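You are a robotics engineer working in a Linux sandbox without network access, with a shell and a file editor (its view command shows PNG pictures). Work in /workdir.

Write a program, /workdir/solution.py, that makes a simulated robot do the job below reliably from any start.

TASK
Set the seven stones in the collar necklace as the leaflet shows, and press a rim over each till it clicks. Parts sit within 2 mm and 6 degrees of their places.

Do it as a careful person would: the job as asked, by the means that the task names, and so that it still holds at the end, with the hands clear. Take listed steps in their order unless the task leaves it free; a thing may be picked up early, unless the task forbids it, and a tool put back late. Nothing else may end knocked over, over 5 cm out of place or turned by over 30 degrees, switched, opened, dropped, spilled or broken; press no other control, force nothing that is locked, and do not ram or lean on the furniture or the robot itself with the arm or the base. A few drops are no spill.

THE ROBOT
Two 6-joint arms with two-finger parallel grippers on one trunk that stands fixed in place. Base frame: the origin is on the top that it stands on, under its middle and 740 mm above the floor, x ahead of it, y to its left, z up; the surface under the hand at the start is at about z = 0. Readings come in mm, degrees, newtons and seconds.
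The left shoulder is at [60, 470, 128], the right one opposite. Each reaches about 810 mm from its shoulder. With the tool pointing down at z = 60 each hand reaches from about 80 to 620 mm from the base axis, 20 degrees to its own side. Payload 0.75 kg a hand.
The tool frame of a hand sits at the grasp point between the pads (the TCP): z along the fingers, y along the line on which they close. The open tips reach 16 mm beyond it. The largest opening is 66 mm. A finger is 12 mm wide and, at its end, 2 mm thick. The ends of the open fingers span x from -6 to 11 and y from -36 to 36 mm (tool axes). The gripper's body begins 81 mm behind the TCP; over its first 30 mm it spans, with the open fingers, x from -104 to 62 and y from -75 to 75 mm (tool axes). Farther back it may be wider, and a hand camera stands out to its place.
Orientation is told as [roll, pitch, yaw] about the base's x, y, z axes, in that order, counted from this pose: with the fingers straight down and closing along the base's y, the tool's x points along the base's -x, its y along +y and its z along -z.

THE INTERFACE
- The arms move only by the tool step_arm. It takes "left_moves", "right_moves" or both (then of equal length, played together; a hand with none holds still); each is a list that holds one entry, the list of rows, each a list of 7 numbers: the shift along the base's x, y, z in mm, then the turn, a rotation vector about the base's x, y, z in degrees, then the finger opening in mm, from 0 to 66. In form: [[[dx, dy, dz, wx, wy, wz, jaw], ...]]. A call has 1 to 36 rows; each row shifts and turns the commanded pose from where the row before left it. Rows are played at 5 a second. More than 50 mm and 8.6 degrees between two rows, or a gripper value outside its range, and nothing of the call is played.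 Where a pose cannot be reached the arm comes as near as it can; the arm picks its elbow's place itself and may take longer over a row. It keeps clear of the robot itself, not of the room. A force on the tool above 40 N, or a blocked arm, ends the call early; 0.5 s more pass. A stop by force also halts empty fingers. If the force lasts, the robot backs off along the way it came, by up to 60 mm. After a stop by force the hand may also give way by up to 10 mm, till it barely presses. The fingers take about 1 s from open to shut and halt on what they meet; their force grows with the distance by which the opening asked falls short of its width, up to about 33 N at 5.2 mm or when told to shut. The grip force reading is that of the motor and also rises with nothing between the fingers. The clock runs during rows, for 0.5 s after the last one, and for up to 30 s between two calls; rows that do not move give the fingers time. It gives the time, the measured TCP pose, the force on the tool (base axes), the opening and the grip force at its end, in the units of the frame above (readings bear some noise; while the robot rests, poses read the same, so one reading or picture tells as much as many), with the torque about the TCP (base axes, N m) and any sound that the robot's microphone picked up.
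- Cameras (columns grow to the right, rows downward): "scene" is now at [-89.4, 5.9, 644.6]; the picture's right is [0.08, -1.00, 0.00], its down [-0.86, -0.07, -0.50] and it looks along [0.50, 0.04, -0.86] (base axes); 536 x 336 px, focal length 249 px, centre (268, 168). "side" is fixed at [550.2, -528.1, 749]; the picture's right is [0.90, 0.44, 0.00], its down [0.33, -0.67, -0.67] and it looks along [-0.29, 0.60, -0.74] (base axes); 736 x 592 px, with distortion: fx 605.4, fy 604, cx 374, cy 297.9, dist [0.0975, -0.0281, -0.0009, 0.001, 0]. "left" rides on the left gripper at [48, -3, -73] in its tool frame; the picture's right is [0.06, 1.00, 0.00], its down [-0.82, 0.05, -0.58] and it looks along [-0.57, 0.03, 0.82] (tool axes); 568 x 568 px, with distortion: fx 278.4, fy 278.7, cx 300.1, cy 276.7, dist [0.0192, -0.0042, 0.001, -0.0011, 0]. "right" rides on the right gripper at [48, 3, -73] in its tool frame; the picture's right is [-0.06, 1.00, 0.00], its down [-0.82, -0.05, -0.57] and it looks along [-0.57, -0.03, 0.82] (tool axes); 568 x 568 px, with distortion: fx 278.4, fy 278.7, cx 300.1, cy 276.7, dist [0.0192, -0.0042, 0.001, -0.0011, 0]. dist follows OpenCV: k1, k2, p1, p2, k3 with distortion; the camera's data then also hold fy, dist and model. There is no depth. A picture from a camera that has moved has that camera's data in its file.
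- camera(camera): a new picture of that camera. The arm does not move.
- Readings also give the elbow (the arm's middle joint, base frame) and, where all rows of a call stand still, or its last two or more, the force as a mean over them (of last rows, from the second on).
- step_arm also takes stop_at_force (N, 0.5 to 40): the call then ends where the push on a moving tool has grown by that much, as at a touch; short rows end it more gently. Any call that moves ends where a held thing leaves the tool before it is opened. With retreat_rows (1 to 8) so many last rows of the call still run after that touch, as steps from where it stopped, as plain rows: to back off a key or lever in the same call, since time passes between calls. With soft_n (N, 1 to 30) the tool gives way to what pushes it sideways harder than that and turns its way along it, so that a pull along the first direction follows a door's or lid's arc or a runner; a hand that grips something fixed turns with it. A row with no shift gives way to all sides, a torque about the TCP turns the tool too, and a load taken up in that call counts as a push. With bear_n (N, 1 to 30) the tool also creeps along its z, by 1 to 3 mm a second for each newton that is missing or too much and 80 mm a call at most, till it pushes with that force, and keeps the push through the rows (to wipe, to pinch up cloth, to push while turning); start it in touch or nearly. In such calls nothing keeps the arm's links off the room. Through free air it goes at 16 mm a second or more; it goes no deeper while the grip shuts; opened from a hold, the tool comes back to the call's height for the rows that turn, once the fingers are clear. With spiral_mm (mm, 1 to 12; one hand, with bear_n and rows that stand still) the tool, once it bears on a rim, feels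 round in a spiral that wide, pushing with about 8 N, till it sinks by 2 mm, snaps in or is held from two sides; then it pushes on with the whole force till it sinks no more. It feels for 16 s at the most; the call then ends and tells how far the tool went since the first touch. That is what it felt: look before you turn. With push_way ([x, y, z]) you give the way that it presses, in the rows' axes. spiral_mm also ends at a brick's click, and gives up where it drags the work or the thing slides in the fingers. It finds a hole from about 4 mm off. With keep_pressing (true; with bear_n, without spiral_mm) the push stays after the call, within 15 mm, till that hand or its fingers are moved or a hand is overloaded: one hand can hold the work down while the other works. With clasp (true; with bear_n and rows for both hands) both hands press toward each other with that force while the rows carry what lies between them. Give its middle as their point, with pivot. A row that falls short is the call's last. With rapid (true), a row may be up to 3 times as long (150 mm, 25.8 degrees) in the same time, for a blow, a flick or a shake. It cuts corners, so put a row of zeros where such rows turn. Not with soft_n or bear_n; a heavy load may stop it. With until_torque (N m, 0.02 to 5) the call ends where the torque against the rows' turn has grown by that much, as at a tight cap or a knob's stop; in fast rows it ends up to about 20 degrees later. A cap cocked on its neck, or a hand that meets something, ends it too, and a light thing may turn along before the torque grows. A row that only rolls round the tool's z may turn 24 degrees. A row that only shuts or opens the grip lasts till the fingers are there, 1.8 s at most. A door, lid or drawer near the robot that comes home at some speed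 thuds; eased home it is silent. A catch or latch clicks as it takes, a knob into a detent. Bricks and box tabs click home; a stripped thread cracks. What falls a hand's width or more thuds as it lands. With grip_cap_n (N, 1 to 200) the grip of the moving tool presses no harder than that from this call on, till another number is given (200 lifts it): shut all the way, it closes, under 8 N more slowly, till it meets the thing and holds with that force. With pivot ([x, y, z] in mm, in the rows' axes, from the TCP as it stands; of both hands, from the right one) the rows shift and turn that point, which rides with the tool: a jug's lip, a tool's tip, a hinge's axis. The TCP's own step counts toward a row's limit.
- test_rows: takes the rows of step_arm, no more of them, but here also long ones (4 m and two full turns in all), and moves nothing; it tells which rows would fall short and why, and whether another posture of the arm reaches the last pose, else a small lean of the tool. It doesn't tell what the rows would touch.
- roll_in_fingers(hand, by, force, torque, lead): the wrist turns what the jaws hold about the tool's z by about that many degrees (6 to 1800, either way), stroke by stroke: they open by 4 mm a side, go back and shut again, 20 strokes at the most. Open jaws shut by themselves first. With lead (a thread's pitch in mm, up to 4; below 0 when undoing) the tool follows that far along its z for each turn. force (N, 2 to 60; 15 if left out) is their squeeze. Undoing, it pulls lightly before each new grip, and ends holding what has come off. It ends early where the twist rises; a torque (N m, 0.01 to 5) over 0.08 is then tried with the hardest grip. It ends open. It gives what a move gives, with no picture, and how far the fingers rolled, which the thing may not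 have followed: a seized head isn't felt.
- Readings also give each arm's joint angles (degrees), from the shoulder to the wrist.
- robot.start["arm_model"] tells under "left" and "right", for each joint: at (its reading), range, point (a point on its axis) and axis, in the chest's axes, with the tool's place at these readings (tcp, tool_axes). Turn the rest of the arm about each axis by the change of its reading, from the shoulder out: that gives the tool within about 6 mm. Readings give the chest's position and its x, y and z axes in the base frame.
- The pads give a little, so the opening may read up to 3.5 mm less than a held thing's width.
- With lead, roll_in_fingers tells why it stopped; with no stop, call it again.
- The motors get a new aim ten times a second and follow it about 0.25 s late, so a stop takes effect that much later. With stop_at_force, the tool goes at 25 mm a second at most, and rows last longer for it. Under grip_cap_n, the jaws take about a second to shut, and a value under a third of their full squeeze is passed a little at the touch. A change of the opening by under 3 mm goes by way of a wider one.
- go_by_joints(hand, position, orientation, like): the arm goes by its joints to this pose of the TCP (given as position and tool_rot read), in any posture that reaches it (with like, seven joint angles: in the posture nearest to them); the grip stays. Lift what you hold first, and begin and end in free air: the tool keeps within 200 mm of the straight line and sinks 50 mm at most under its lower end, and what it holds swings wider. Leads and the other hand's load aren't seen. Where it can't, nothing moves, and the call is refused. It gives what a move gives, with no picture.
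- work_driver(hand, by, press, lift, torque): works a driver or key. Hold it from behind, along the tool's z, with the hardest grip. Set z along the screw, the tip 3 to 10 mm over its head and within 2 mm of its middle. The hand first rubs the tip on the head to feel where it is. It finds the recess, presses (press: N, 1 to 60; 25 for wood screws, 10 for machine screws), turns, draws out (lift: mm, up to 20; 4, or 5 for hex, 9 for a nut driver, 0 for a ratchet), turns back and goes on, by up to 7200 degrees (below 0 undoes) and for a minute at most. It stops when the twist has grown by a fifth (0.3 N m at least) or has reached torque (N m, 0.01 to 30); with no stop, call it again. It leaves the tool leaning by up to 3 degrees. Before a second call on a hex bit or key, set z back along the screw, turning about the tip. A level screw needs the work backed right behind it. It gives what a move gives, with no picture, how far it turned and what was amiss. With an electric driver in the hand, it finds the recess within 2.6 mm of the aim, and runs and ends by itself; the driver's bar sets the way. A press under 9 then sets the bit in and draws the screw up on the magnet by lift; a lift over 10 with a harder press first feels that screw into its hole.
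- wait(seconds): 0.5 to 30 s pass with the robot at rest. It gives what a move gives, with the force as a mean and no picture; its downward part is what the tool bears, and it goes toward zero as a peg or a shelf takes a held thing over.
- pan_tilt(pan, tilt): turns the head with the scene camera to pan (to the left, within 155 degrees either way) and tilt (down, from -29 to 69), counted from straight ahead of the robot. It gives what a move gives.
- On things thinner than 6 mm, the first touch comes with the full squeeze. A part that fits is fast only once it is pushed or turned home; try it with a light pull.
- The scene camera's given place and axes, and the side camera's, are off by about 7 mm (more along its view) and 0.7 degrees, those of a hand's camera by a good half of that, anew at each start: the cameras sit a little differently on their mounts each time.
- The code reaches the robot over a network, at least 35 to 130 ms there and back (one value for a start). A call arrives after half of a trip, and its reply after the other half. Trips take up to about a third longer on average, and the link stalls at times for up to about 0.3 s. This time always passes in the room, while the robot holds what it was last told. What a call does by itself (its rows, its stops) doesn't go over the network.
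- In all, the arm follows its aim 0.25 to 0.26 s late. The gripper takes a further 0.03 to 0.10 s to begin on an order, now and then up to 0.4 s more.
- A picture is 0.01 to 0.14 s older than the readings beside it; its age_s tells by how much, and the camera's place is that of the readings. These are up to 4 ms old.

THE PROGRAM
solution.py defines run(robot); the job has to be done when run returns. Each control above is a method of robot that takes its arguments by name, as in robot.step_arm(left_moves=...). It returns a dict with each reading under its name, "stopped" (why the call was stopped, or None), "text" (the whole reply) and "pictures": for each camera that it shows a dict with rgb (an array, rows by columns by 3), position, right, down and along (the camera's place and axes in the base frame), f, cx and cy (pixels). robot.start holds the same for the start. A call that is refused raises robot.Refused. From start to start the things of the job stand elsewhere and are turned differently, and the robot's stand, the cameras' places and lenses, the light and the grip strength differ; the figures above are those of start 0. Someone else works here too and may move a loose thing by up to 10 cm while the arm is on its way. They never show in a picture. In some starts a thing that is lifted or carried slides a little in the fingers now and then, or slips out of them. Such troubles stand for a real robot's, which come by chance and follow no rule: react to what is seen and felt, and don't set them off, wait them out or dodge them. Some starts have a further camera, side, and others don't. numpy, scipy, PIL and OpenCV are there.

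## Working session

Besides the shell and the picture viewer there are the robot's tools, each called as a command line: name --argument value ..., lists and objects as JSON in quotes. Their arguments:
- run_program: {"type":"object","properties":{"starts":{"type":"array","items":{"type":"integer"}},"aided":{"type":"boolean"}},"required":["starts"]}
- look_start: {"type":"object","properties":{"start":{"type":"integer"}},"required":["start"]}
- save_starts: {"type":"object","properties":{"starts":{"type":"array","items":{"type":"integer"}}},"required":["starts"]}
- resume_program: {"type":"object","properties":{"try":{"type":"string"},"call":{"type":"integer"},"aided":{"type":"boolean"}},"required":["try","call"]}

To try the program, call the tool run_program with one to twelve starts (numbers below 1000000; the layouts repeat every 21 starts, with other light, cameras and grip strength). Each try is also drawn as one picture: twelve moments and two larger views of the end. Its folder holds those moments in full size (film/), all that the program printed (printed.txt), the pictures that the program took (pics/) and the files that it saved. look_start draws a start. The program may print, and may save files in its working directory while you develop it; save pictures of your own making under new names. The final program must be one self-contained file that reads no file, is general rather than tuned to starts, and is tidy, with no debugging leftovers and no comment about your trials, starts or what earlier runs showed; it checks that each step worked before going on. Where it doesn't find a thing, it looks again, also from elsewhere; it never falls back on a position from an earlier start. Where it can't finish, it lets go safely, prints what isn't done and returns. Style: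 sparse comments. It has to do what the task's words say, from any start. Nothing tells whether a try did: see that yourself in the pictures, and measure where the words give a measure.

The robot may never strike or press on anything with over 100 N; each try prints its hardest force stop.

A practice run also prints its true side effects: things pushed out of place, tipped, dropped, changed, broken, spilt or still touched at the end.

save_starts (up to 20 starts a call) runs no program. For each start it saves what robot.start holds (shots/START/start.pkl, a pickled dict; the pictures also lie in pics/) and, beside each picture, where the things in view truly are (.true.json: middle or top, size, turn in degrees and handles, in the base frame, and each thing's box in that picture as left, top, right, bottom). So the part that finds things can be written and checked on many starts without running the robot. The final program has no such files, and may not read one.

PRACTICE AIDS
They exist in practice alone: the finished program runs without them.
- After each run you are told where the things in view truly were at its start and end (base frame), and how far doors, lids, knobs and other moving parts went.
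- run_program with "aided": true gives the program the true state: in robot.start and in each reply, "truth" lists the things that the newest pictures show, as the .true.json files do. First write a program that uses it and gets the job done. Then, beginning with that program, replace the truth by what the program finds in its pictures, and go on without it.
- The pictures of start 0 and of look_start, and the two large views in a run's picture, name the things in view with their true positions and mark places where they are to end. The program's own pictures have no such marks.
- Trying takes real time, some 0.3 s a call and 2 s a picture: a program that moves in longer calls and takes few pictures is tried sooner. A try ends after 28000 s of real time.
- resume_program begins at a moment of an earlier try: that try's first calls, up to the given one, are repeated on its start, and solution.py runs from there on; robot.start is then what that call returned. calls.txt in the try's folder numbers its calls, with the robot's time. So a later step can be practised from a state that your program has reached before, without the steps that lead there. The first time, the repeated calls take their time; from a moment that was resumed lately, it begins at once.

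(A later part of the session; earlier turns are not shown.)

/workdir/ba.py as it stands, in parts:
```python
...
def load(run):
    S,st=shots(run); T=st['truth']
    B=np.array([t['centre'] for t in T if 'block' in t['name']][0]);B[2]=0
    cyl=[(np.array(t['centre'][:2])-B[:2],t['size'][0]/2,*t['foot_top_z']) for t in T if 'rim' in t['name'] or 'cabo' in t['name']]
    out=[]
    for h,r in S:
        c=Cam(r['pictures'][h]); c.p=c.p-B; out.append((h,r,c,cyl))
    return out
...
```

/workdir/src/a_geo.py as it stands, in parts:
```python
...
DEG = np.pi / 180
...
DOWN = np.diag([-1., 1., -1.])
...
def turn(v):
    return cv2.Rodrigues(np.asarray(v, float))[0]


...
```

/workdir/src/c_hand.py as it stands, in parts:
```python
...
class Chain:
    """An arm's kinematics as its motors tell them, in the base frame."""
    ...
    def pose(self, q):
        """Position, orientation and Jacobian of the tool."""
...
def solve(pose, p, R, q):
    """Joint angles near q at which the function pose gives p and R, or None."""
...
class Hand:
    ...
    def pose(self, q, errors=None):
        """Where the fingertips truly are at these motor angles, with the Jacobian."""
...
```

run_program --starts '[0]' --aided true

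```text
start 0: the program ran to its end; ended at 102 s after 83 calls; force stops 0; side effects: none; picture: runs/009_start0/film.png
truly, at the start (base frame, mm): turquoise cabochon middle [186.0, 225.0, 14.0], turned -118.0 degrees; carnelian cabochon middle [340.0, 248.0, 22.0], turned 127.0 degrees; carnelian cabochon middle [340.0, 124.0, 22.0], turned 164.0 degrees; moonstone cabochon middle [250.0, 209.0, 22.0], turned -159.0 degrees; moonstone cabochon middle [250.0, 117.0, 22.0], turned -122.0 degrees; lapis cabochon middle [250.0, 163.0, 22.0], turned -85.0 degrees; lapis cabochon middle [250.0, 255.0, 22.0], turned -48.0 degrees; large bezel rim middle [340.0, -226.0, 20.0], turned 90.0 degrees; medium bezel rim middle [340.0, -164.0, 20.0], turned 90.0 degrees; medium bezel rim middle [340.0, -288.0, 20.0], turned 90.0 degrees; small bezel rim middle [250.0, -295.0, 20.0], turned 90.0 degrees; small bezel rim middle [250.0, -249.0, 20.0], turned 90.0 degrees; small bezel rim middle [250.0, -203.0, 20.0], turned 90.0 degrees; small bezel rim middle [250.0, -157.0, 20.0], turned 90.0 degrees; collar setting block middle [285.0, -20.0, 24.0], turned -90.0 degrees; green work board middle [325.0, -20.0, 8.0], turned -90.0 degrees
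truly, at the end (base frame, mm): turquoise cabochon middle [186.0, 225.0, 14.0], turned -118.0 degrees; carnelian cabochon middle [340.0, 248.0, 22.0], turned 127.0 degrees; carnelian cabochon middle [340.0, 124.0, 22.0], turned 164.0 degrees; moonstone cabochon middle [250.0, 209.0, 22.0], turned -159.0 degrees; moonstone cabochon middle [250.0, 117.0, 22.0], turned -122.0 degrees; lapis cabochon middle [250.0, 163.0, 22.0], turned -85.0 degrees; lapis cabochon middle [250.0, 255.0, 22.0], turned -48.0 degrees; large bezel rim middle [340.0, -226.0, 20.0], turned 90.0 degrees; medium bezel rim middle [340.0, -164.0, 20.0], turned 90.0 degrees; medium bezel rim middle [340.0, -288.0, 20.0], turned 90.0 degrees; small bezel rim middle [250.0, -295.0, 20.0], turned 90.0 degrees; small bezel rim middle [250.0, -249.0, 20.0], turned 90.0 degrees; small bezel rim middle [250.0, -203.0, 20.0], turned 90.0 degrees; small bezel rim middle [250.0, -157.0, 20.0], turned 90.0 degrees; collar setting block middle [285.0, -20.0, 24.0], turned -90.0 degrees; green work board middle [325.0, -20.0, 8.0], turned -90.0 degrees
.2 -88.5] [ 67.08  23.87  76.53   1.04  80.27 -21.66] [ 67.1  23.9   0.   76.5   1.   80.3 -21.7] [3.3, -7.2, 5.1]
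up [238.8  37.4 142.9] [ -1.6   1.2 -88.7] [ 67.11  23.94  72.86   1.03  84.95 -21.74] [ 67.1  23.9   0.   72.9   1.   84.9 -21.7] [-2.9, 8.0, -7.1]
dn [239.2  37.1 123.7] [ -1.2   0.2 -88.6] [ 67.08  23.86  76.69   1.04  80.12 -21.76] [ 67.1  23.9   0.   76.6   1.   80.2 -21.7] [2.9, -6.4, 4.4]
up [238.3  38.4 142.1] [ -1.7   1.5 -88.7] [ 67.13  23.96  72.99   1.02  85.11 -21.72] [ 67.1  23.9   0.   73.    1.   85.1 -21.7] [-2.5, 6.2, -6.9]
dn [239.3  36.9 124.7] [ -1.2   0.2 -88.5] [ 67.08  23.86  76.49   1.04  80.32 -21.66] [ 67.1  23.9   0.   76.5   1.   80.3 -21.7] [2.2, -7.5, 5.1]
up [238.7  37.9 142.5] [ -1.6   1.3 -88.7] [ 67.12  23.91  72.98   1.    84.95 -21.73] [ 67.1  23.9   0.   73.    1.   84.9 -21.7] [-2.7, 7.5, -7.2]
dn [239.5  36.5 124.7] [ -1.1   0.1 -88.5] [ 67.1   23.86  76.49   0.98  80.19 -21.63] [ 67.1  23.8   0.   76.5   1.   80.2 -21.7] [2.6, -6.9, 4.5]
up [238.4  38.3 142.9] [ -1.7   1.4 -88.7] [ 67.11  23.9   72.94   1.05  85.14 -21.74] [ 67.1  23.9   0.   73.    1.   85.1 -21.7] [-3.3, 6.5, -8.1]
dn [239.3  36.9 123.4] [ -1.2   0.1 -88.5] [ 67.06  23.85  76.77   1.08  79.97 -21.69] [ 67.1  23.8   0.   76.8   1.   80.  -21.7] [4.4, -7.5, 5.4]
up [238.7  38.  142.5] [ -1.6   1.2 -88.7] [ 67.09  23.83  73.12   1.03  84.8  -21.76] [ 67.1  23.9   0.   73.1   1.   84.9 -21.7] [-3.0, 8.1, -7.4]
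dn [239.1  37.7 123.2] [ -1.2   0.3 -88.6] [ 67.08  23.82  76.85   1.    80.1  -21.76] [ 67.1  23.8   0.   76.9   1.   80.1 -21.7] [3.3, -8.5, 5.4]
ease [239.   37.6 124.5] [ -1.2   0.3 -88.6] [ 67.1   23.78  76.65   1.    80.33 -21.74] [ 67.1  23.8   0.   76.6   1.   80.3 -21.7] [1.0, -3.2, 3.5]
ease [239.3  36.8 124.9] [ -1.1   0.1 -88.6] [ 67.11  23.78  76.57   0.98  80.19 -21.73] [ 67.1  23.8   0.   76.6   1.   80.2 -21.7] [2.5, -6.7, 5.4]
ease [239.5  36.8 125.2] [ -1.1   0.1 -88.6] [ 67.09  23.79  76.51   0.98  80.25 -21.75] [ 67.1  23.8   0.   76.4   1.   80.3 -21.7] [2.7, -6.7, 5.8]
ease [239.4  36.8 124.8] [ -1.1   0.1 -88.6] [ 67.1   23.79  76.57   0.98  80.17 -21.74] [ 67.1  23.8   0.   76.5   1.   80.2 -21.7] [2.6, -6.8, 5.0]
ease [239.4  37.1 124.1] [ -1.1   0.1 -88.6] [ 67.08  23.76  76.76   0.98  80.02 -21.75] [ 67.1  23.8   0.   76.7   1.   80.1 -21.7] [1.8, -5.7, 5.5]
ease [239.   37.6 123.5] [ -1.2   0.3 -88.6] [ 67.1   23.82  76.79   1.    80.16 -21.74] [ 67.1  23.8   0.   76.8   1.   80.1 -21.7] [1.7, -4.0, 3.6]
```

```bash
cd /workdir && head -66 runs/009_start0/printed.txt | cut -c1-200
```

```text
pre [238.8  36.4 135.3] [ -1.2   0.3 -89.8] [ 67.18  23.64  74.79   0.98  82.35 -22.82] [ 67.1  23.6   0.   74.8   1.   82.3 -22.8] [2.5, -8.2, 6.0]
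A [238.8  36.6 134.5] [ -1.2   0.3 -89.8] [ 67.17  23.63  74.96   0.98  82.19 -22.83] [ 67.1  23.6   0.   74.9   1.   82.2 -22.8] [2.4, -6.5, 5.8]
A [238.8  36.7 134.3] [ -1.2   0.3 -89.8] [ 67.17  23.61  75.02   0.98  82.15 -22.83] [ 67.1  23.6   0.   74.9   1.   82.2 -22.8] [2.6, -5.5, 5.6]
A [238.8  36.7 134.1] [ -1.3   0.3 -89.8] [ 67.13  23.65  75.01   1.08  82.17 -22.89] [ 67.1  23.7   0.   75.    1.   82.2 -22.8] [0.5, -3.6, 4.9]
A [239.3  36.3 134.2] [ -1.2   0.2 -89.8] [ 67.11  23.67  74.96   1.02  82.07 -22.89] [ 67.1  23.7   0.   75.    1.   82.  -22.8] [2.3, -6.2, 6.4]
A [239.1  36.9 132.7] [ -1.2   0.3 -89.8] [ 67.13  23.65  75.27   0.98  81.86 -22.88] [ 67.1  23.7   0.   75.2   1.   81.9 -22.9] [3.4, -6.6, 6.2]
A [239.   37.  132.5] [ -1.2   0.3 -89.8] [ 67.13  23.63  75.34   0.98  81.81 -22.88] [ 67.1  23.7   0.   75.3   1.   81.9 -22.9] [2.8, -6.1, 5.4]
A [239.   37.1 132.3] [ -1.3   0.3 -89.8] [ 67.09  23.65  75.36   1.08  81.82 -22.93] [ 67.1  23.7   0.   75.3   1.   81.8 -22.9] [2.3, -6.4, 4.7]
A [239.   37.1 131.7] [ -1.2   0.3 -89.8] [ 67.13  23.64  75.49   0.98  81.66 -22.88] [ 67.1  23.7   0.   75.4   1.   81.7 -22.9] [3.4, -7.8, 4.9]
A [238.9  37.3 130.4] [ -1.2   0.3 -89.8] [ 67.13  23.64  75.74   0.98  81.41 -22.89] [ 67.1  23.7   0.   75.7   1.   81.5 -22.9] [3.6, -7.3, 6.2]
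A [238.9  37.3 130.1] [ -1.2   0.3 -89.8] [ 67.13  23.65  75.78   0.98  81.35 -22.89] [ 67.1  23.7   0.   75.7   1.   81.4 -22.9] [3.3, -6.8, 5.5]
A [238.9  37.4 129.9] [ -1.3   0.3 -89.8] [ 67.08  23.66  75.8    1.08  81.36 -22.94] [ 67.1  23.7   0.   75.7   1.   81.4 -22.9] [2.6, -6.0, 5.4]
A [238.9  37.4 129.8] [ -1.2   0.3 -89.8] [ 67.12  23.64  75.86   0.98  81.29 -22.89] [ 67.1  23.7   0.   75.8   1.   81.4 -22.9] [-0.2, 0.5, 2.8]
A [238.8  37.3 129.6] [ -1.2   0.3 -89.8] [ 67.14  23.66  75.87   0.98  81.26 -22.88] [ 67.1  23.7   0.   75.8   1.   81.4 -22.9] [-2.3, 3.0, 1.6]
A [239.   37.1 129.5] [ -1.2   0.3 -89.8] [ 67.13  23.71  75.8    0.98  81.28 -22.89] [ 67.1  23.7   0.   75.8   1.   81.3 -22.9] [1.4, -4.9, 5.4]
A [239.   37.2 129.3] [ -1.2   0.3 -89.8] [ 67.12  23.7   75.85   0.98  81.23 -22.9 ] [ 67.1  23.7   0.   75.8   1.   81.3 -22.9] [0.3, -2.4, 5.2]
A [239.1  36.8 128.8] [ -1.2   0.2 -89.8] [ 67.11  23.74  75.89   1.02  81.06 -22.91] [ 67.1  23.7   0.   75.9   1.   81.  -22.9] [2.7, -6.2, 6.1]
A [239.1  36.9 128.5] [ -1.2   0.2 -89.8] [ 67.11  23.73  75.97   1.02  81.   -22.92] [ 67.1  23.7   0.   75.9   1.   81.  -22.9] [0.9, -2.0, 4.1]
A [239.1  36.9 128.4] [ -1.2   0.2 -89.8] [ 67.11  23.73  75.98   1.02  80.98 -22.92] [ 67.1  23.7   0.   76.    1.   81.  -22.9] [1.7, -1.3, 4.1]
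A [239.3  36.7 128.1] [ -1.2   0.1 -89.8] [ 67.08  23.73  76.04   1.06  80.83 -22.96] [ 67.1  23.8   0.   76.    1.   80.9 -22.9] [2.0, -6.5, 6.0]
A [239.2  36.8 127.8] [ -1.2   0.2 -89.8] [ 67.1   23.78  76.02   1.02  80.89 -22.93] [ 67.1  23.8   0.   76.    1.   80.9 -22.9] [1.9, -6.3, 6.0]
A [239.2  36.7 127.6] [ -1.2   0.2 -89.8] [ 67.11  23.8   76.02   1.02  80.87 -22.92] [ 67.1  23.8   0.   76.1   1.   80.8 -22.9] [2.6, -5.0, 6.5]
A [239.   36.9 127.3] [ -1.2   0.2 -89.8] [ 67.12  23.76  76.14   1.02  80.79 -22.91] [ 67.1  23.8   0.   76.1   1.   80.8 -22.9] [2.8, -3.5, 5.6]
A [239.   36.8 127. ] [ -1.2   0.2 -89.8] [ 67.12  23.79  76.16   1.03  80.75 -22.91] [ 67.1  23.8   0.   76.1   1.   80.7 -22.9] [2.3, -4.6, 5.5]
A [238.8  37.2 125.6] [ -1.2   0.3 -89.8] [ 67.14  23.82  76.39   0.99  80.58 -22.88] [ 67.1  23.8   0.   76.4   1.   80.6 -22.9] [1.8, -7.3, 5.4]
A [238.8  37.2 125.4] [ -1.2   0.3 -89.8] [ 67.14  23.82  76.41   0.99  80.55 -22.88] [ 67.1  23.8   0.   76.4   1.   80.6 -22.9] [1.6, -4.4, 4.1]
B [238.8  37.3 125.2] [ -1.2   0.3 -89.8] [ 67.14  23.81  76.47   0.99  80.5  -22.89] [ 67.1  23.8   0.   76.5   1.   80.6 -22.9] [0.7, -3.4, 4.4]
B [238.8  37.4 125.1] [ -1.2   0.3 -89.7] [ 67.13  23.8   76.52   0.99  80.47 -22.8 ] [ 67.1  23.8   0.   76.5   1.   80.5 -22.9] [0.2, -2.5, 3.8]
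B [238.8  37.5 124.9] [ -1.2   0.4 -89.7] [ 67.15  23.85  76.47   0.95  80.56 -22.78] [ 67.1  23.8   0.   76.5   1.   80.5 -22.9] [0.8, -2.3, 3.0]
B [238.9  37.6 124.7] [ -1.2   0.4 -89.7] [ 67.13  23.85  76.51   0.95  80.52 -22.79] [ 67.1  23.8   0.   76.5   1.   80.5 -22.9] [0.9, -1.4, 3.5]
B [238.9  37.6 124.6] [ -1.3   0.4 -89.7] [ 67.09  23.88  76.48   1.04  80.55 -22.85] [ 67.1  23.8   0.   76.5   1.   80.5 -22.9] [0.7, -0.9, 4.1]
B [238.9  37.7 124.5] [ -1.3   0.4 -89.7] [ 67.09  23.86  76.53   1.04  80.52 -22.85] [ 67.1  23.8   0.   76.6   1.   80.5 -22.9] [0.4, -0.5, 2.9]
B [238.9  37.7 124.4] [ -1.3   0.4 -89.7] [ 67.09  23.87  76.54   1.04  80.51 -22.85] [ 67.1  23.8   0.   76.6   1.   80.5 -22.9] [-1.0, -0.7, 2.7]
B [238.8  37.8 124.2] [ -1.3   0.4 -89.7] [ 67.09  23.85  76.61   1.04  80.46 -22.85] [ 67.1  23.9   0.   76.6   1.   80.5 -22.9] [-0.1, -1.1, 2.6]
D [238.8  37.8 124.1] [ -1.3   0.4 -89.7] [ 67.09  23.85  76.62   1.04  80.44 -22.85] [ 67.1  23.9   0.   76.6   1.   80.5 -22.9] [0.2, -0.8, 2.5]
D [238.8  37.8 124. ] [ -1.3   0.4 -89.7] [ 67.09  23.85  76.64   1.04  80.42 -22.85] [ 67.1  23.9   0.   76.6   1.   80.5 -22.9] [-0.1, -0.7, 2.4]
D [238.8  37.8 123.9] [ -1.3   0.4 -89.7] [ 67.09  23.86  76.65   1.04  80.41 -22.85] [ 67.1  23.9   0.   76.6   1.   80.5 -22.9] [-0.4, 0.2, 2.8]
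D [238.9  37.9 123.8] [ -1.3   0.5 -89.7] [ 67.09  23.92  76.58   1.    80.51 -22.84] [ 67.1  23.9   0.   76.6   1.   80.5 -22.9] [1.0, 0.2, 1.8]
D [238.9  37.9 123.7] [ -1.3   0.5 -89.7] [ 67.09  23.92  76.59   1.    80.5  -22.84] [ 67.1  23.9   0.   76.6   1.   80.5 -22.9] [0.2, 0.0, 1.9]
D [238.9  37.9 123.7] [ -1.3   0.5 -89.7] [ 67.09  23.92  76.59   1.    80.5  -22.84] [ 67.1  23.9   0.   76.6   1.   80.4 -22.9] [-0.6, 0.3, 1.2]
D [239.1  37.9 123.6] [ -1.3   0.5 -89.7] [ 67.07  23.94  76.58   1.    80.49 -22.86] [ 67.1  23.9   0.   76.6   1.   80.4 -22.9] [-0.4, 0.3, 2.4]
D [239.1  37.9 123.5] [ -1.3   0.5 -89.7] [ 67.07  23.94  76.59   1.    80.47 -22.86] [ 67.1  23.9   0.   76.6   1.   80.4 -22.9] [0.4, 0.9, 1.5]
D [239.1  37.9 123.4] [ -1.3   0.5 -89.7] [ 67.07  23.95  76.61   1.    80.45 -22.86] [ 67.1  23.9   0.   76.6   1.   80.4 -22.9] [-0.7, 0.7, 2.4]
D [239.1  37.9 123.4] [ -1.3   0.5 -89.7] [ 67.07  23.95  76.61   1.    80.45 -22.86] [ 67.1  23.9   0.   76.7   1.   80.4 -22.9] [-0.8, 0.8, 1.1]
C [239.1  38.  123.3] [ -1.3   0.5 -89.7] [ 67.07  23.93  76.65   1.    80.43 -22.87] [ 67.1  23.9   0.   76.7   1.   80.4 -22.9] [-0.7, 1.0, 2.0]
C [239.1  38.  123.2] [ -1.3   0.5 -89.7] [ 67.07  23.94  76.66   1.    80.41 -22.87] [ 67.1  23.9   0.   76.7   1.   80.4 -22.9] [-0.8, 0.3, 1.5]
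C [239.2  38.  123.2] [ -1.3   0.5 -89.7] [ 67.05  23.94  76.65   1.    80.41 -22.88] [ 67.1  23.9   0.   76.7   1.   80.4 -22.9] [-0.5, 1.7, 1.3]
C [239.2  38.  123.1] [ -1.3   0.5 -89.7] [ 67.05  23.95  76.66   1.    80.4  -22.88] [ 67.1  23.9   0.   76.7   1.   80.4 -22.9] [0.3, 1.8, 1.3]
C [239.   38.2 123.1] [ -1.3   0.5 -89.7] [ 67.07  23.89  76.75   1.    80.36 -22.87] [ 67.1  23.9   0.   76.7   1.   80.4 -22.9] [-0.7, 0.7, 1.2]
C [239.   38.2 123. ] [ -1.3   0.5 -89.7] [ 67.07  23.9   76.76   1.    80.35 -22.87] [ 67.1  23.9   0.   76.7   1.   80.4 -22.9] [-0.5, 1.3, 1.0]
C [239.2  38.2 123. ] [ -1.2   0.6 -89.3] [ 67.1   23.95  76.68   0.88  80.42 -22.41] [ 67.1  23.9   0.   76.7   0.9  80.4 -22.4] [0.8, 1.0, 2.0]
C [239.1  38.2 122.9] [ -1.2   0.6 -89.3] [ 67.11  23.94  76.71   0.88  80.4  -22.4 ] [ 67.1  24.    0.   76.7   0.9  80.4 -22.4] [-0.1, 0.2, 2.8]
C [239.1  38.2 122.8] [ -1.2   0.6 -89.3] [ 67.11  23.95  76.72   0.88  80.38 -22.4 ] [ 67.1  24.    0.   76.7   0.9  80.4 -22.4] [-0.2, -0.1, 0.8]
C [239.1  38.2 122.7] [ -1.2   0.6 -89.3] [ 67.11  23.95  76.74   0.88  80.37 -22.4 ] [ 67.1  24.    0.   76.7   0.9  80.4 -22.4] [0.1, 0.7, 1.4]
C [239.   38.2 122.7] [ -1.2   0.6 -89.3] [ 67.12  23.94  76.75   0.88  80.36 -22.39] [ 67.1  24.    0.   76.7   0.9  80.4 -22.4] [-1.1, 2.3, 1.2]
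C [239.6  36.8 121.9] [ -1.    0.2 -89. ] [ 67.13  23.96  76.87   0.85  79.77 -22.08] [ 67.1  24.    0.   76.8   0.9  79.8 -22.1] [4.3, -9.0, 5.6]
C [239.5  36.8 121.7] [ -1.    0.2 -89. ] [ 67.14  23.96  76.91   0.85  79.73 -22.07] [ 67.1  24.    0.   76.9   0.9  79.8 -22.1] [3.5, -8.6, 5.4]
C [239.5  36.9 121.5] [ -1.1   0.2 -89. ] [ 67.1   23.98  76.92   0.94  79.74 -22.14] [ 67.1  24.    0.   76.9   0.9  79.8 -22.1] [2.6, -7.1, 3.8]
C [239.1  36.9 121.5] [ -1.2   0.2 -88.8] [ 67.1   23.97  76.93   1.04  79.77 -21.95] [ 67.1  24.    0.   76.9   1.   79.8 -21.9] [-2.6, 3.2, -1.0]
up [238.5  38.1 141.8] [ -1.7   1.5 -88.8] [ 67.12  24.04  72.92   1.01  85.11 -21.82] [ 67.1  24.    0.   73.    1.   85.  -21.8] [-3.2, 6.1, -8.0]
dn [239.2  36.8 124.1] [ -1.2   0.3 -88.7] [ 67.11  23.96  76.44   1.    80.36 -21.82] [ 67.1  24.    0.   76.5   1.   80.3 -21.8] [2.9, -7.8, 5.8]
up [238.1  38.7 141.1] [ -1.8   1.6 -88.8] [ 67.11  24.01  73.11   1.07  85.08 -21.84] [ 67.1  24.    0.   73.1   1.   85.  -21.8] [-2.2, 5.1, -7.5]
dn [239.1  37.5 122.8] [ -1.3   0.3 -88.6] [ 67.05  23.9   76.8    1.1   80.1  -21.81] [ 67.1  23.9   0.   76.8   1.   80.1 -21.8] [3.5, -8.1, 4.3]
up [238.8  38.  142.7] [ -1.7   1.3 -88.7] [ 67.06  23.93  72.93   1.09  85.03 -21.8 ] [ 67.1  24.    0.   72.9   1.   85.  -21.7] [-2.1, 7.0, -7.3]
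dn [239.3  36.9 124.4] [ -1.2   0.2 -88.5] [ 67.08  23.87  76.53   1.04  80.27 -21.66] [ 67.1  23.9   0.   76.5   1.   80.3 -21.7] [3.3, -7.2, 5.1]
up [238.8  37.4 142.9] [ -1.6   1.2 -88.7] [ 67.11  23.94  72.86   1.03  84.95 -21.74] [ 67.1  23.9   0.   72.9   1.   84.9 -21.7] [-2.9, 8.0, -7.1]
```

```bash
cd /workdir && cat > t9.py <<'EOF'
from lib import *
D=pickle.load(open('runs/009_start0/log.pkl','rb'))
st=pickle.load(open('shots/0/start.pkl','rb'))
ch=Chain(st,'left')
p=np.array(st['left_position']); R=Rotation.from_euler('xyz',st['left_tool_rot'],degrees=True).as_matrix()@DOWN
qa=np.array(st['left_joint angles'])[Chain.JOINTS]*DEG
for n,k,a,r in D['log']:
    if 'left_moves' not in a: continue
    for row in a['left_moves'][0]:
        p=p+row[:3]; R=turn(np.array(row[3:6])*DEG)@R
        qa=solve(ch.pose,p,R,qa)
    q=np.array(r['left_joint angles'])[Chain.JOINTS]*DEG
    J=ch.pose(q)[2]; w=np.r_[np.array(r['left_ft_force'])/1000,r['left_moment']]
    tau=J.T@w
    print(n,r['t'],'q',q/DEG,'aim-q',(qa-q)/DEG,'tau',tau)
print(D['log'][5][3]['text'])
EOF
python t9.py
```

```text
2 10.5 q [ 67.1  23.7  70.5   1.   87.3 -22.9] aim-q [ 0.4  -1.03  0.23 -1.02 -0.67  0.34] tau [-0.37  1.08  1.08 -0.15  0.2  -0.01]
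3 11.7 q [ 67.1  23.6  74.8   1.   82.3 -22.8] aim-q [ 0.4  -0.25  0.63 -1.02 -1.04  0.24] tau [ 0.38 -2.39 -3.49  0.23 -1.33  0.02]
4 12.4 q [ 67.1  23.6  74.9   1.   82.2 -22.8] aim-q [ 0.4  -0.24  0.59 -1.02 -1.01  0.24] tau [ 0.12 -2.29 -3.01  0.18 -0.98  0.02]
5 13.2 q [ 67.1  23.6  74.9   1.   82.2 -22.8] aim-q [ 0.4  -0.22  0.65 -1.02 -1.08  0.24] tau [-0.14 -2.22 -2.77 -0.03 -0.84  0.01]
6 13.9 q [ 67.1  23.7  75.    1.   82.2 -22.8] aim-q [ 0.4  -0.31  0.6  -1.02 -1.15  0.24] tau [ 0.39 -1.86 -1.88  0.24 -0.27  0.05]
7 14.7 q [ 67.1  23.7  75.    1.   82.  -22.8] aim-q [ 0.4  -0.3   0.66 -1.02 -1.02  0.24] tau [ 0.06 -2.57 -3.11  0.15 -0.91  0.07]
8 15.5 q [ 67.1  23.7  75.2   1.   81.9 -22.9] aim-q [ 0.4  -0.28  0.52 -1.02 -0.99  0.34] tau [-0.3  -2.46 -3.23 -0.07 -1.05  0.02]
9 16.2 q [ 67.1  23.7  75.3   1.   81.9 -22.9] aim-q [ 0.4  -0.27  0.47 -1.02 -1.06  0.34] tau [-0.17 -2.12 -2.85  0.05 -0.94  0.06]
10 17.0 q [ 67.1  23.7  75.3   1.   81.8 -22.9] aim-q [ 0.4  -0.26  0.53 -1.02 -1.03  0.34] tau [ 0.11 -1.78 -2.66  0.15 -0.95  0.05]
11 17.7 q [ 67.1  23.7  75.4   1.   81.7 -22.9] aim-q [ 0.4  -0.24  0.48 -1.02 -1.    0.34] tau [-0.08 -1.83 -3.11  0.06 -1.25  0.02]
12 18.5 q [ 67.1  23.7  75.7   1.   81.5 -22.9] aim-q [ 0.4  -0.23  0.24 -1.02 -0.87  0.34] tau [-0.22 -2.5  -3.45 -0.05 -1.22 -0.02]
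13 19.3 q [ 67.1  23.7  75.7   1.   81.4 -22.9] aim-q [ 0.4  -0.22  0.3  -1.02 -0.84  0.34] tau [-0.22 -2.16 -3.09 -0.01 -1.1   0.02]
14 20.0 q [ 67.1  23.7  75.7   1.   81.4 -22.9] aim-q [ 0.4  -0.2   0.35 -1.02 -0.9   0.34] tau [-0.05 -2.13 -2.82  0.03 -0.9   0.01]
15 20.8 q [ 67.1  23.7  75.8   1.   81.4 -22.9] aim-q [ 0.4  -0.19  0.31 -1.02 -0.97  0.34] tau [ 0.01 -0.9  -0.28  0.02  0.52 -0.  ]
16 21.5 q [ 67.1  23.7  75.8   1.   81.4 -22.9] aim-q [ 0.4  -0.18  0.36 -1.02 -1.04  0.34] tau [ 0.46 -0.38  0.82  0.26  1.11  0.  ]
17 22.3 q [ 67.1  23.7  75.8   1.   81.3 -22.9] aim-q [ 0.4  -0.16  0.42 -1.02 -1.01  0.34] tau [ 0.23 -2.1  -2.43  0.19 -0.58  0.05]
18 23.1 q [ 67.1  23.7  75.8   1.   81.3 -22.9] aim-q [ 0.4  -0.15  0.47 -1.02 -1.08  0.34] tau [ 0.31 -2.06 -1.74  0.14 -0.08 -0.  ]
19 23.8 q [ 67.1  23.7  75.9   1.   81.  -22.9] aim-q [ 0.4  -0.13  0.43 -1.02 -0.85  0.34] tau [-0.08 -2.43 -3.06  0.04 -0.91  0.03]
20 24.6 q [ 67.1  23.7  75.9   1.   81.  -22.9] aim-q [ 0.4  -0.12  0.48 -1.02 -0.92  0.34] tau [-0.02 -1.68 -1.51  0.01 -0.19 -0.01]
21 25.3 q [ 67.1  23.7  76.    1.   81.  -22.9] aim-q [ 0.4  -0.11  0.44 -1.02 -0.99  0.34] tau [-0.47 -1.66 -1.41 -0.17 -0.1  -0.03]
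22 26.1 q [ 67.1  23.8  76.    1.   80.9 -22.9] aim-q [ 0.4  -0.19  0.49 -1.02 -0.96  0.34] tau [ 0.28 -2.42 -3.06  0.19 -0.94  0.03]
23 26.9 q [ 67.1  23.8  76.    1.   80.9 -22.9] aim-q [ 0.4  -0.18  0.55 -1.02 -1.03  0.34] tau [ 0.27 -2.4  -2.99  0.2  -0.88  0.05]
24 27.6 q [ 67.1  23.8  76.1   1.   80.8 -22.9] aim-q [ 0.4  -0.16  0.5  -1.02 -1.    0.34] tau [-0.25 -2.65 -2.92 -0.03 -0.71  0.03]
25 28.4 q [ 67.1  23.8  76.1   1.   80.8 -22.9] aim-q [ 0.4  -0.15  0.56 -1.02 -1.07  0.34] tau [-0.61 -2.18 -2.28 -0.22 -0.41  0.03]
26 29.1 q [ 67.1  23.8  76.1   1.   80.7 -22.9] aim-q [ 0.4  -0.13  0.61 -1.02 -1.03  0.34] tau [-0.19 -2.18 -2.5  -0.01 -0.61  0.03]
27 29.9 q [ 67.1  23.8  76.4   1.   80.6 -22.9] aim-q [ 0.4  -0.12  0.36 -1.02 -1.    0.34] tau [ 0.55 -2.12 -3.03  0.27 -1.04 -0.01]
28 30.6 q [ 67.1  23.8  76.4   1.   80.6 -22.9] aim-q [ 0.4  -0.1   0.42 -1.02 -1.07  0.34] tau [ 0.05 -1.52 -1.97  0.09 -0.52  0.06]
29 31.4 q [ 67.1  23.8  76.5   1.   80.6 -22.9] aim-q [ 0.4  -0.1   0.32 -1.02 -1.07  0.34] tau [ 0.27 -1.69 -1.77  0.16 -0.29  0.05]
30 32.2 q [ 67.1  23.8  76.5   1.   80.5 -22.9] aim-q [ 0.4  -0.1   0.32 -1.02 -0.97  0.34] tau [ 0.32 -1.39 -1.32  0.16 -0.07  0.05]
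31 32.9 q [ 67.1  23.8  76.5   1.   80.5 -22.9] aim-q [ 0.4  -0.1   0.32 -1.02 -0.97  0.34] tau [ 0.05 -1.06 -1.14  0.09 -0.12  0.03]
32 33.7 q [ 67.1  23.8  76.5   1.   80.5 -22.9] aim-q [ 0.4  -0.1   0.32 -1.02 -0.97  0.34] tau [-0.17 -1.28 -1.08 -0.03  0.04  0.04]
33 34.5 q [ 67.1  23.8  76.5   1.   80.5 -22.9] aim-q [ 0.4  -0.1   0.32 -1.02 -0.97  0.34] tau [-0.2  -1.58 -1.13 -0.06  0.14  0.07]
34 35.2 q [ 67.1  23.8  76.6   1.   80.5 -22.9] aim-q [ 0.4  -0.1   0.22 -1.02 -0.97  0.34] tau [-0.11 -1.06 -0.7  -0.    0.18  0.03]
35 36.0 q [ 67.1  23.8  76.6   1.   80.5 -22.9] aim-q [ 0.4  -0.1   0.22 -1.02 -0.97  0.34] tau [ 0.53 -0.98 -0.57  0.25  0.24  0.03]
36 36.7 q [ 67.1  23.9  76.6   1.   80.5 -22.9] aim-q [ 0.4  -0.2   0.22 -1.02 -0.97  0.34] tau [ 0.21 -0.94 -0.73  0.13  0.09  0.03]
37 37.5 q [ 67.1  23.9  76.6   1.   80.5 -22.9] aim-q [ 0.4  -0.2   0.22 -1.02 -0.97  0.34] tau [ 0.02 -0.95 -0.71  0.06  0.07  0.04]
38 38.2 q [ 67.1  23.9  76.6   1.   80.5 -22.9] aim-q [ 0.4  -0.2   0.22 -1.02 -0.97  0.34] tau [ 0.12 -0.86 -0.59  0.11  0.15  0.05]
39 39.0 q [ 67.1  23.9  76.6   1.   80.5 -22.9] aim-q [ 0.4  -0.2   0.22 -1.02 -0.97  0.34] tau [ 0.11 -1.04 -0.46  0.05  0.35  0.04]
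40 39.8 q [ 67.1  23.9  76.6   1.   80.5 -22.9] aim-q [ 0.4  -0.2   0.22 -1.02 -0.97  0.34] tau [-0.54 -0.6  -0.33 -0.18  0.21  0.07]
41 40.5 q [ 67.1  23.9  76.6   1.   80.5 -22.9] aim-q [ 0.4  -0.2   0.22 -1.02 -0.97  0.34] tau [-0.11 -0.65 -0.33 -0.04  0.23  0.02]
42 41.3 q [ 67.1  23.9  76.6   1.   80.4 -22.9] aim-q [ 0.4  -0.2   0.22 -1.02 -0.87  0.34] tau [ 0.19 -0.36 -0.02  0.13  0.31  0.02]
43 42.1 q [ 67.1  23.9  76.6   1.   80.4 -22.9] aim-q [ 0.4  -0.2   0.22 -1.02 -0.87  0.34] tau [ 0.1  -0.98 -0.45  0.09  0.24  0.02]
44 42.8 q [ 67.1  23.9  76.6   1.   80.4 -22.9] aim-q [ 0.4  -0.2   0.22 -1.02 -0.87  0.34] tau [-0.38 -0.54 -0.11 -0.11  0.3   0.05]
45 43.6 q [ 67.1  23.9  76.6   1.   80.4 -22.9] aim-q [ 0.4  -0.2   0.22 -1.02 -0.87  0.34] tau [ 0.13 -0.93 -0.28  0.1   0.38  0.05]
46 44.3 q [ 67.1  23.9  76.7   1.   80.4 -22.9] aim-q [ 0.4  -0.2   0.12 -1.02 -0.87  0.34] tau [ 0.18 -0.38  0.07  0.1   0.34  0.02]
47 45.1 q [ 67.1  23.9  76.7   1.   80.4 -22.9] aim-q [ 0.4  -0.2   0.12 -1.02 -0.87  0.44] tau [ 0.11 -0.77 -0.12  0.1   0.4   0.01]
48 45.9 q [ 67.1  23.9  76.7   1.   80.4 -22.9] aim-q [ 0.4  -0.2   0.12 -1.02 -0.87  0.54] tau [ 0.24 -0.55 -0.14  0.1   0.27  0.05]
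49 46.7 q [ 67.1  23.9  76.7   1.   80.4 -22.9] aim-q [ 0.4  -0.2   0.12 -1.02 -0.87  0.64] tau [-0.1  -0.48  0.19 -0.03  0.48  0.01]
50 47.5 q [ 67.1  23.9  76.7   1.   80.4 -22.9] aim-q [ 0.4  -0.2   0.12 -1.02 -0.87  0.74] tau [-0.48 -0.39  0.23 -0.2   0.52  0.03]
51 48.2 q [ 67.1  23.9  76.7   1.   80.4 -22.9] aim-q [ 0.4  -0.2   0.12 -1.02 -0.87  0.84] tau [ 0.16 -0.32  0.12  0.09  0.42  0.02]
52 49.0 q [ 67.1  23.9  76.7   1.   80.4 -22.9] aim-q [ 0.4  -0.2   0.12 -1.02 -0.87  0.94] tau [-0.03 -0.26  0.27  0.04  0.48  0.01]
53 49.8 q [ 67.1  23.9  76.7   0.9  80.4 -22.4] aim-q [ 0.4  -0.2   0.12 -0.92 -0.87  0.54] tau [-0.48 -0.67 -0.16 -0.14  0.39 -0.04]
54 50.5 q [ 67.1  24.   76.7   0.9  80.4 -22.4] aim-q [ 0.4  -0.3   0.12 -0.92 -0.87  0.64] tau [ 0.02 -1.08 -0.53  0.12  0.29 -0.01]
55 51.3 q [ 67.1  24.   76.7   0.9  80.4 -22.4] aim-q [ 0.4  -0.3   0.12 -0.92 -0.87  0.74] tau [ 0.13 -0.17 -0.04  0.13  0.2  -0.03]
56 52.0 q [ 67.1  24.   76.7   0.9  80.4 -22.4] aim-q [ 0.4  -0.3   0.12 -0.92 -0.87  0.84] tau [-0.16 -0.44 -0.04  0.01  0.34 -0.01]
57 52.8 q [ 67.1  24.   76.7   0.9  80.4 -22.4] aim-q [ 0.4  -0.3   0.12 -0.92 -0.87  0.94] tau [ 0.09 -0.3   0.55  0.11  0.76 -0.03]
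58 53.5 q [ 67.1  24.   76.8   0.9  79.8 -22.1] aim-q [ 0.4  -0.3   0.02 -0.92 -0.27  0.74] tau [-0.25 -2.31 -3.81 -0.02 -1.6   0.01]
59 54.3 q [ 67.1  24.   76.9   0.9  79.8 -22.1] aim-q [ 0.4  -0.3  -0.08 -0.92 -0.27  0.84] tau [ 0.08 -2.19 -3.56  0.06 -1.44 -0.04]
60 55.1 q [ 67.1  24.   76.9   0.9  79.8 -22.1] aim-q [ 0.4  -0.3  -0.08 -0.92 -0.27  0.94] tau [ 0.17 -1.46 -2.68  0.14 -1.13 -0.01]
61 55.8 q [ 67.1  24.   76.9   1.   79.8 -21.9] aim-q [ 0.4  -0.3  -0.08 -1.02 -0.27  0.84] tau [ 0.63  0.08  0.9   0.13  0.38 -0.09]
62 57.6 q [ 67.1  24.   73.    1.   85.  -21.8] aim-q [ 0.4  -1.16 -0.6  -1.02 -0.19  0.74] tau [ 0.34  3.26  3.56 -0.02  0.93 -0.05]
63 59.3 q [ 67.1  24.   76.5   1.   80.3 -21.8] aim-q [ 0.4  -0.3   0.32 -1.02 -0.77  0.74] tau [ 0.15 -2.32 -3.38  0.02 -1.21 -0.  ]
64 61.1 q [ 67.1  24.   73.1   1.   85.  -21.8] aim-q [ 0.4  -1.16 -0.7  -1.02 -0.19  0.74] tau [ 0.05  3.03  3.1  -0.08  0.66 -0.02]
65 62.9 q [ 67.1  23.9  76.8   1.   80.1 -21.8] aim-q [ 0.4  -0.2   0.02 -1.02 -0.57  0.74] tau [-0.03 -1.64 -3.09 -0.06 -1.33 -0.02]
66 64.6 q [ 67.1  24.   72.9   1.   85.  -21.7] aim-q [ 0.4  -1.16 -0.5  -1.02 -0.19  0.64] tau [-0.31  2.92  3.45 -0.25  1.02 -0.04]
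67 66.4 q [ 67.1  23.9  76.5   1.   80.3 -21.7] aim-q [ 0.4  -0.2   0.32 -1.02 -0.77  0.64] tau [-0.13 -1.99 -3.07  0.02 -1.14 -0.  ]
68 68.1 q [ 67.1  23.9  72.9   1.   84.9 -21.7] aim-q [ 0.4  -1.06 -0.5  -1.02 -0.09  0.64] tau [-0.17  2.79  3.67 -0.05  1.25 -0.02]
69 69.9 q [ 67.1  23.9  76.6   1.   80.2 -21.7] aim-q [ 0.4  -0.2   0.22 -1.02 -0.67  0.64] tau [-0.11 -1.66 -2.65  0.02 -0.96  0.01]
70 71.7 q [ 67.1  23.9  73.    1.   85.1 -21.7] aim-q [ 0.4  -1.06 -0.6  -1.02 -0.29  0.64] tau [ 0.    2.72  3.18 -0.    0.89 -0.04]
71 73.4 q [ 67.1  23.9  76.5   1.   80.3 -21.7] aim-q [ 0.4  -0.2   0.32 -1.02 -0.77  0.64] tau [ 0.36 -2.01 -3.06  0.29 -1.13  0.04]
72 75.2 q [ 67.1  23.9  73.    1.   84.9 -21.7] aim-q [ 0.4  -1.06 -0.6  -1.02 -0.09  0.64] tau [-0.17  2.84  3.56 -0.11  1.13 -0.01]
73 76.9 q [ 67.1  23.8  76.5   1.   80.2 -21.7] aim-q [ 0.4  -0.1   0.32 -1.02 -0.67  0.64] tau [ 0.08 -1.73 -2.78  0.14 -1.06  0.04]
74 78.7 q [ 67.1  23.9  73.    1.   85.1 -21.7] aim-q [ 0.4  -1.06 -0.6  -1.02 -0.29  0.64] tau [ 0.28  3.29  3.68  0.08  1.01 -0.03]
75 80.5 q [ 67.1  23.8  76.8   1.   80.  -21.7] aim-q [ 0.4  -0.1   0.02 -1.02 -0.47  0.64] tau [-0.53 -2.13 -3.35 -0.18 -1.28 -0.02]
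76 82.2 q [ 67.1  23.9  73.1   1.   84.9 -21.7] aim-q [ 0.4  -1.06 -0.7  -1.02 -0.09  0.64] tau [-0.19  2.94  3.8  -0.07  1.28  0.03]
77 84.0 q [ 67.1  23.8  76.9   1.   80.1 -21.7] aim-q [ 0.4  -0.1  -0.08 -1.02 -0.57  0.64] tau [ 0.07 -2.2  -3.53  0.12 -1.43  0.03]
78 86.9 q [ 67.1  23.8  76.6   1.   80.3 -21.7] aim-q [ 0.4  -0.1   0.22 -1.02 -0.77  0.64] tau [ 0.16 -1.26 -1.48  0.09 -0.27 -0.01]
79 89.9 q [ 67.1  23.8  76.6   1.   80.2 -21.7] aim-q [ 0.4  -0.1   0.22 -1.02 -0.67  0.64] tau [ 0.09 -2.14 -2.98  0.08 -1.    0.04]
80 92.9 q [ 67.1  23.8  76.4   1.   80.3 -21.7] aim-q [ 0.4  -0.1   0.42 -1.02 -0.77  0.64] tau [ 0.03 -2.34 -3.13  0.04 -1.03  0.01]
81 95.8 q [ 67.1  23.8  76.5   1.   80.2 -21.7] aim-q [ 0.4  -0.1   0.32 -1.02 -0.67  0.64] tau [ 0.08 -1.97 -2.92  0.1  -1.05  0.02]
82 98.8 q [ 67.1  23.8  76.7   1.   80.1 -21.7] aim-q [ 0.4  -0.1   0.12 -1.02 -0.57  0.64] tau [ 0.26 -2.18 -2.71  0.14 -0.76 -0.01]
83 101.8 q [ 67.1  23.8  76.8   1.   80.1 -21.7] aim-q [ 0.4  -0.1   0.02 -1.02 -0.57  0.64] tau [ 0.02 -1.32 -1.78  0.02 -0.47 -0.03]
t: 13.9
left_position: [238.8, 36.7, 134.1]
left_tool_rot: [-1.3, 0.3, -89.8]
left_ft_force: [0.5, -3.6, 4.9]
left_moment: [0.37, 0.19, 0.04]
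left_opening: 66.0
left_grip_force: 0.1
left_joint angles: [67.1, 23.7, 0.0, 75.0, 1.0, 82.2, -22.8]
left_elbow: [128.0, 309.0, 379.0]
right_position: [267.8, -321.8, 221.0]
right_tool_rot: [0.7, 0.0, -0.1]
right_ft_force: [-1.2, 0.2, 1.1]
right_moment: [-0.16, 0.1, -0.02]
right_opening: 66.0
right_grip_force: 0.2
right_joint angles: [35.0, -19.9, 0.0, 111.7, 0.6, 87.8, 35.0]
right_elbow: [22.0, -495.8, 429.9]
left joints allow a turn about the tool's z of: [150.0, -190.0]
chest position: [0.2, -0.1, 128.0]
chest axes: [[1.0, 0.0, 0.0], [0.0, 1.0, 0.0], [0.0, 0.0, 1.0]]
head pan, tilt: [4.8, 59.9]
```

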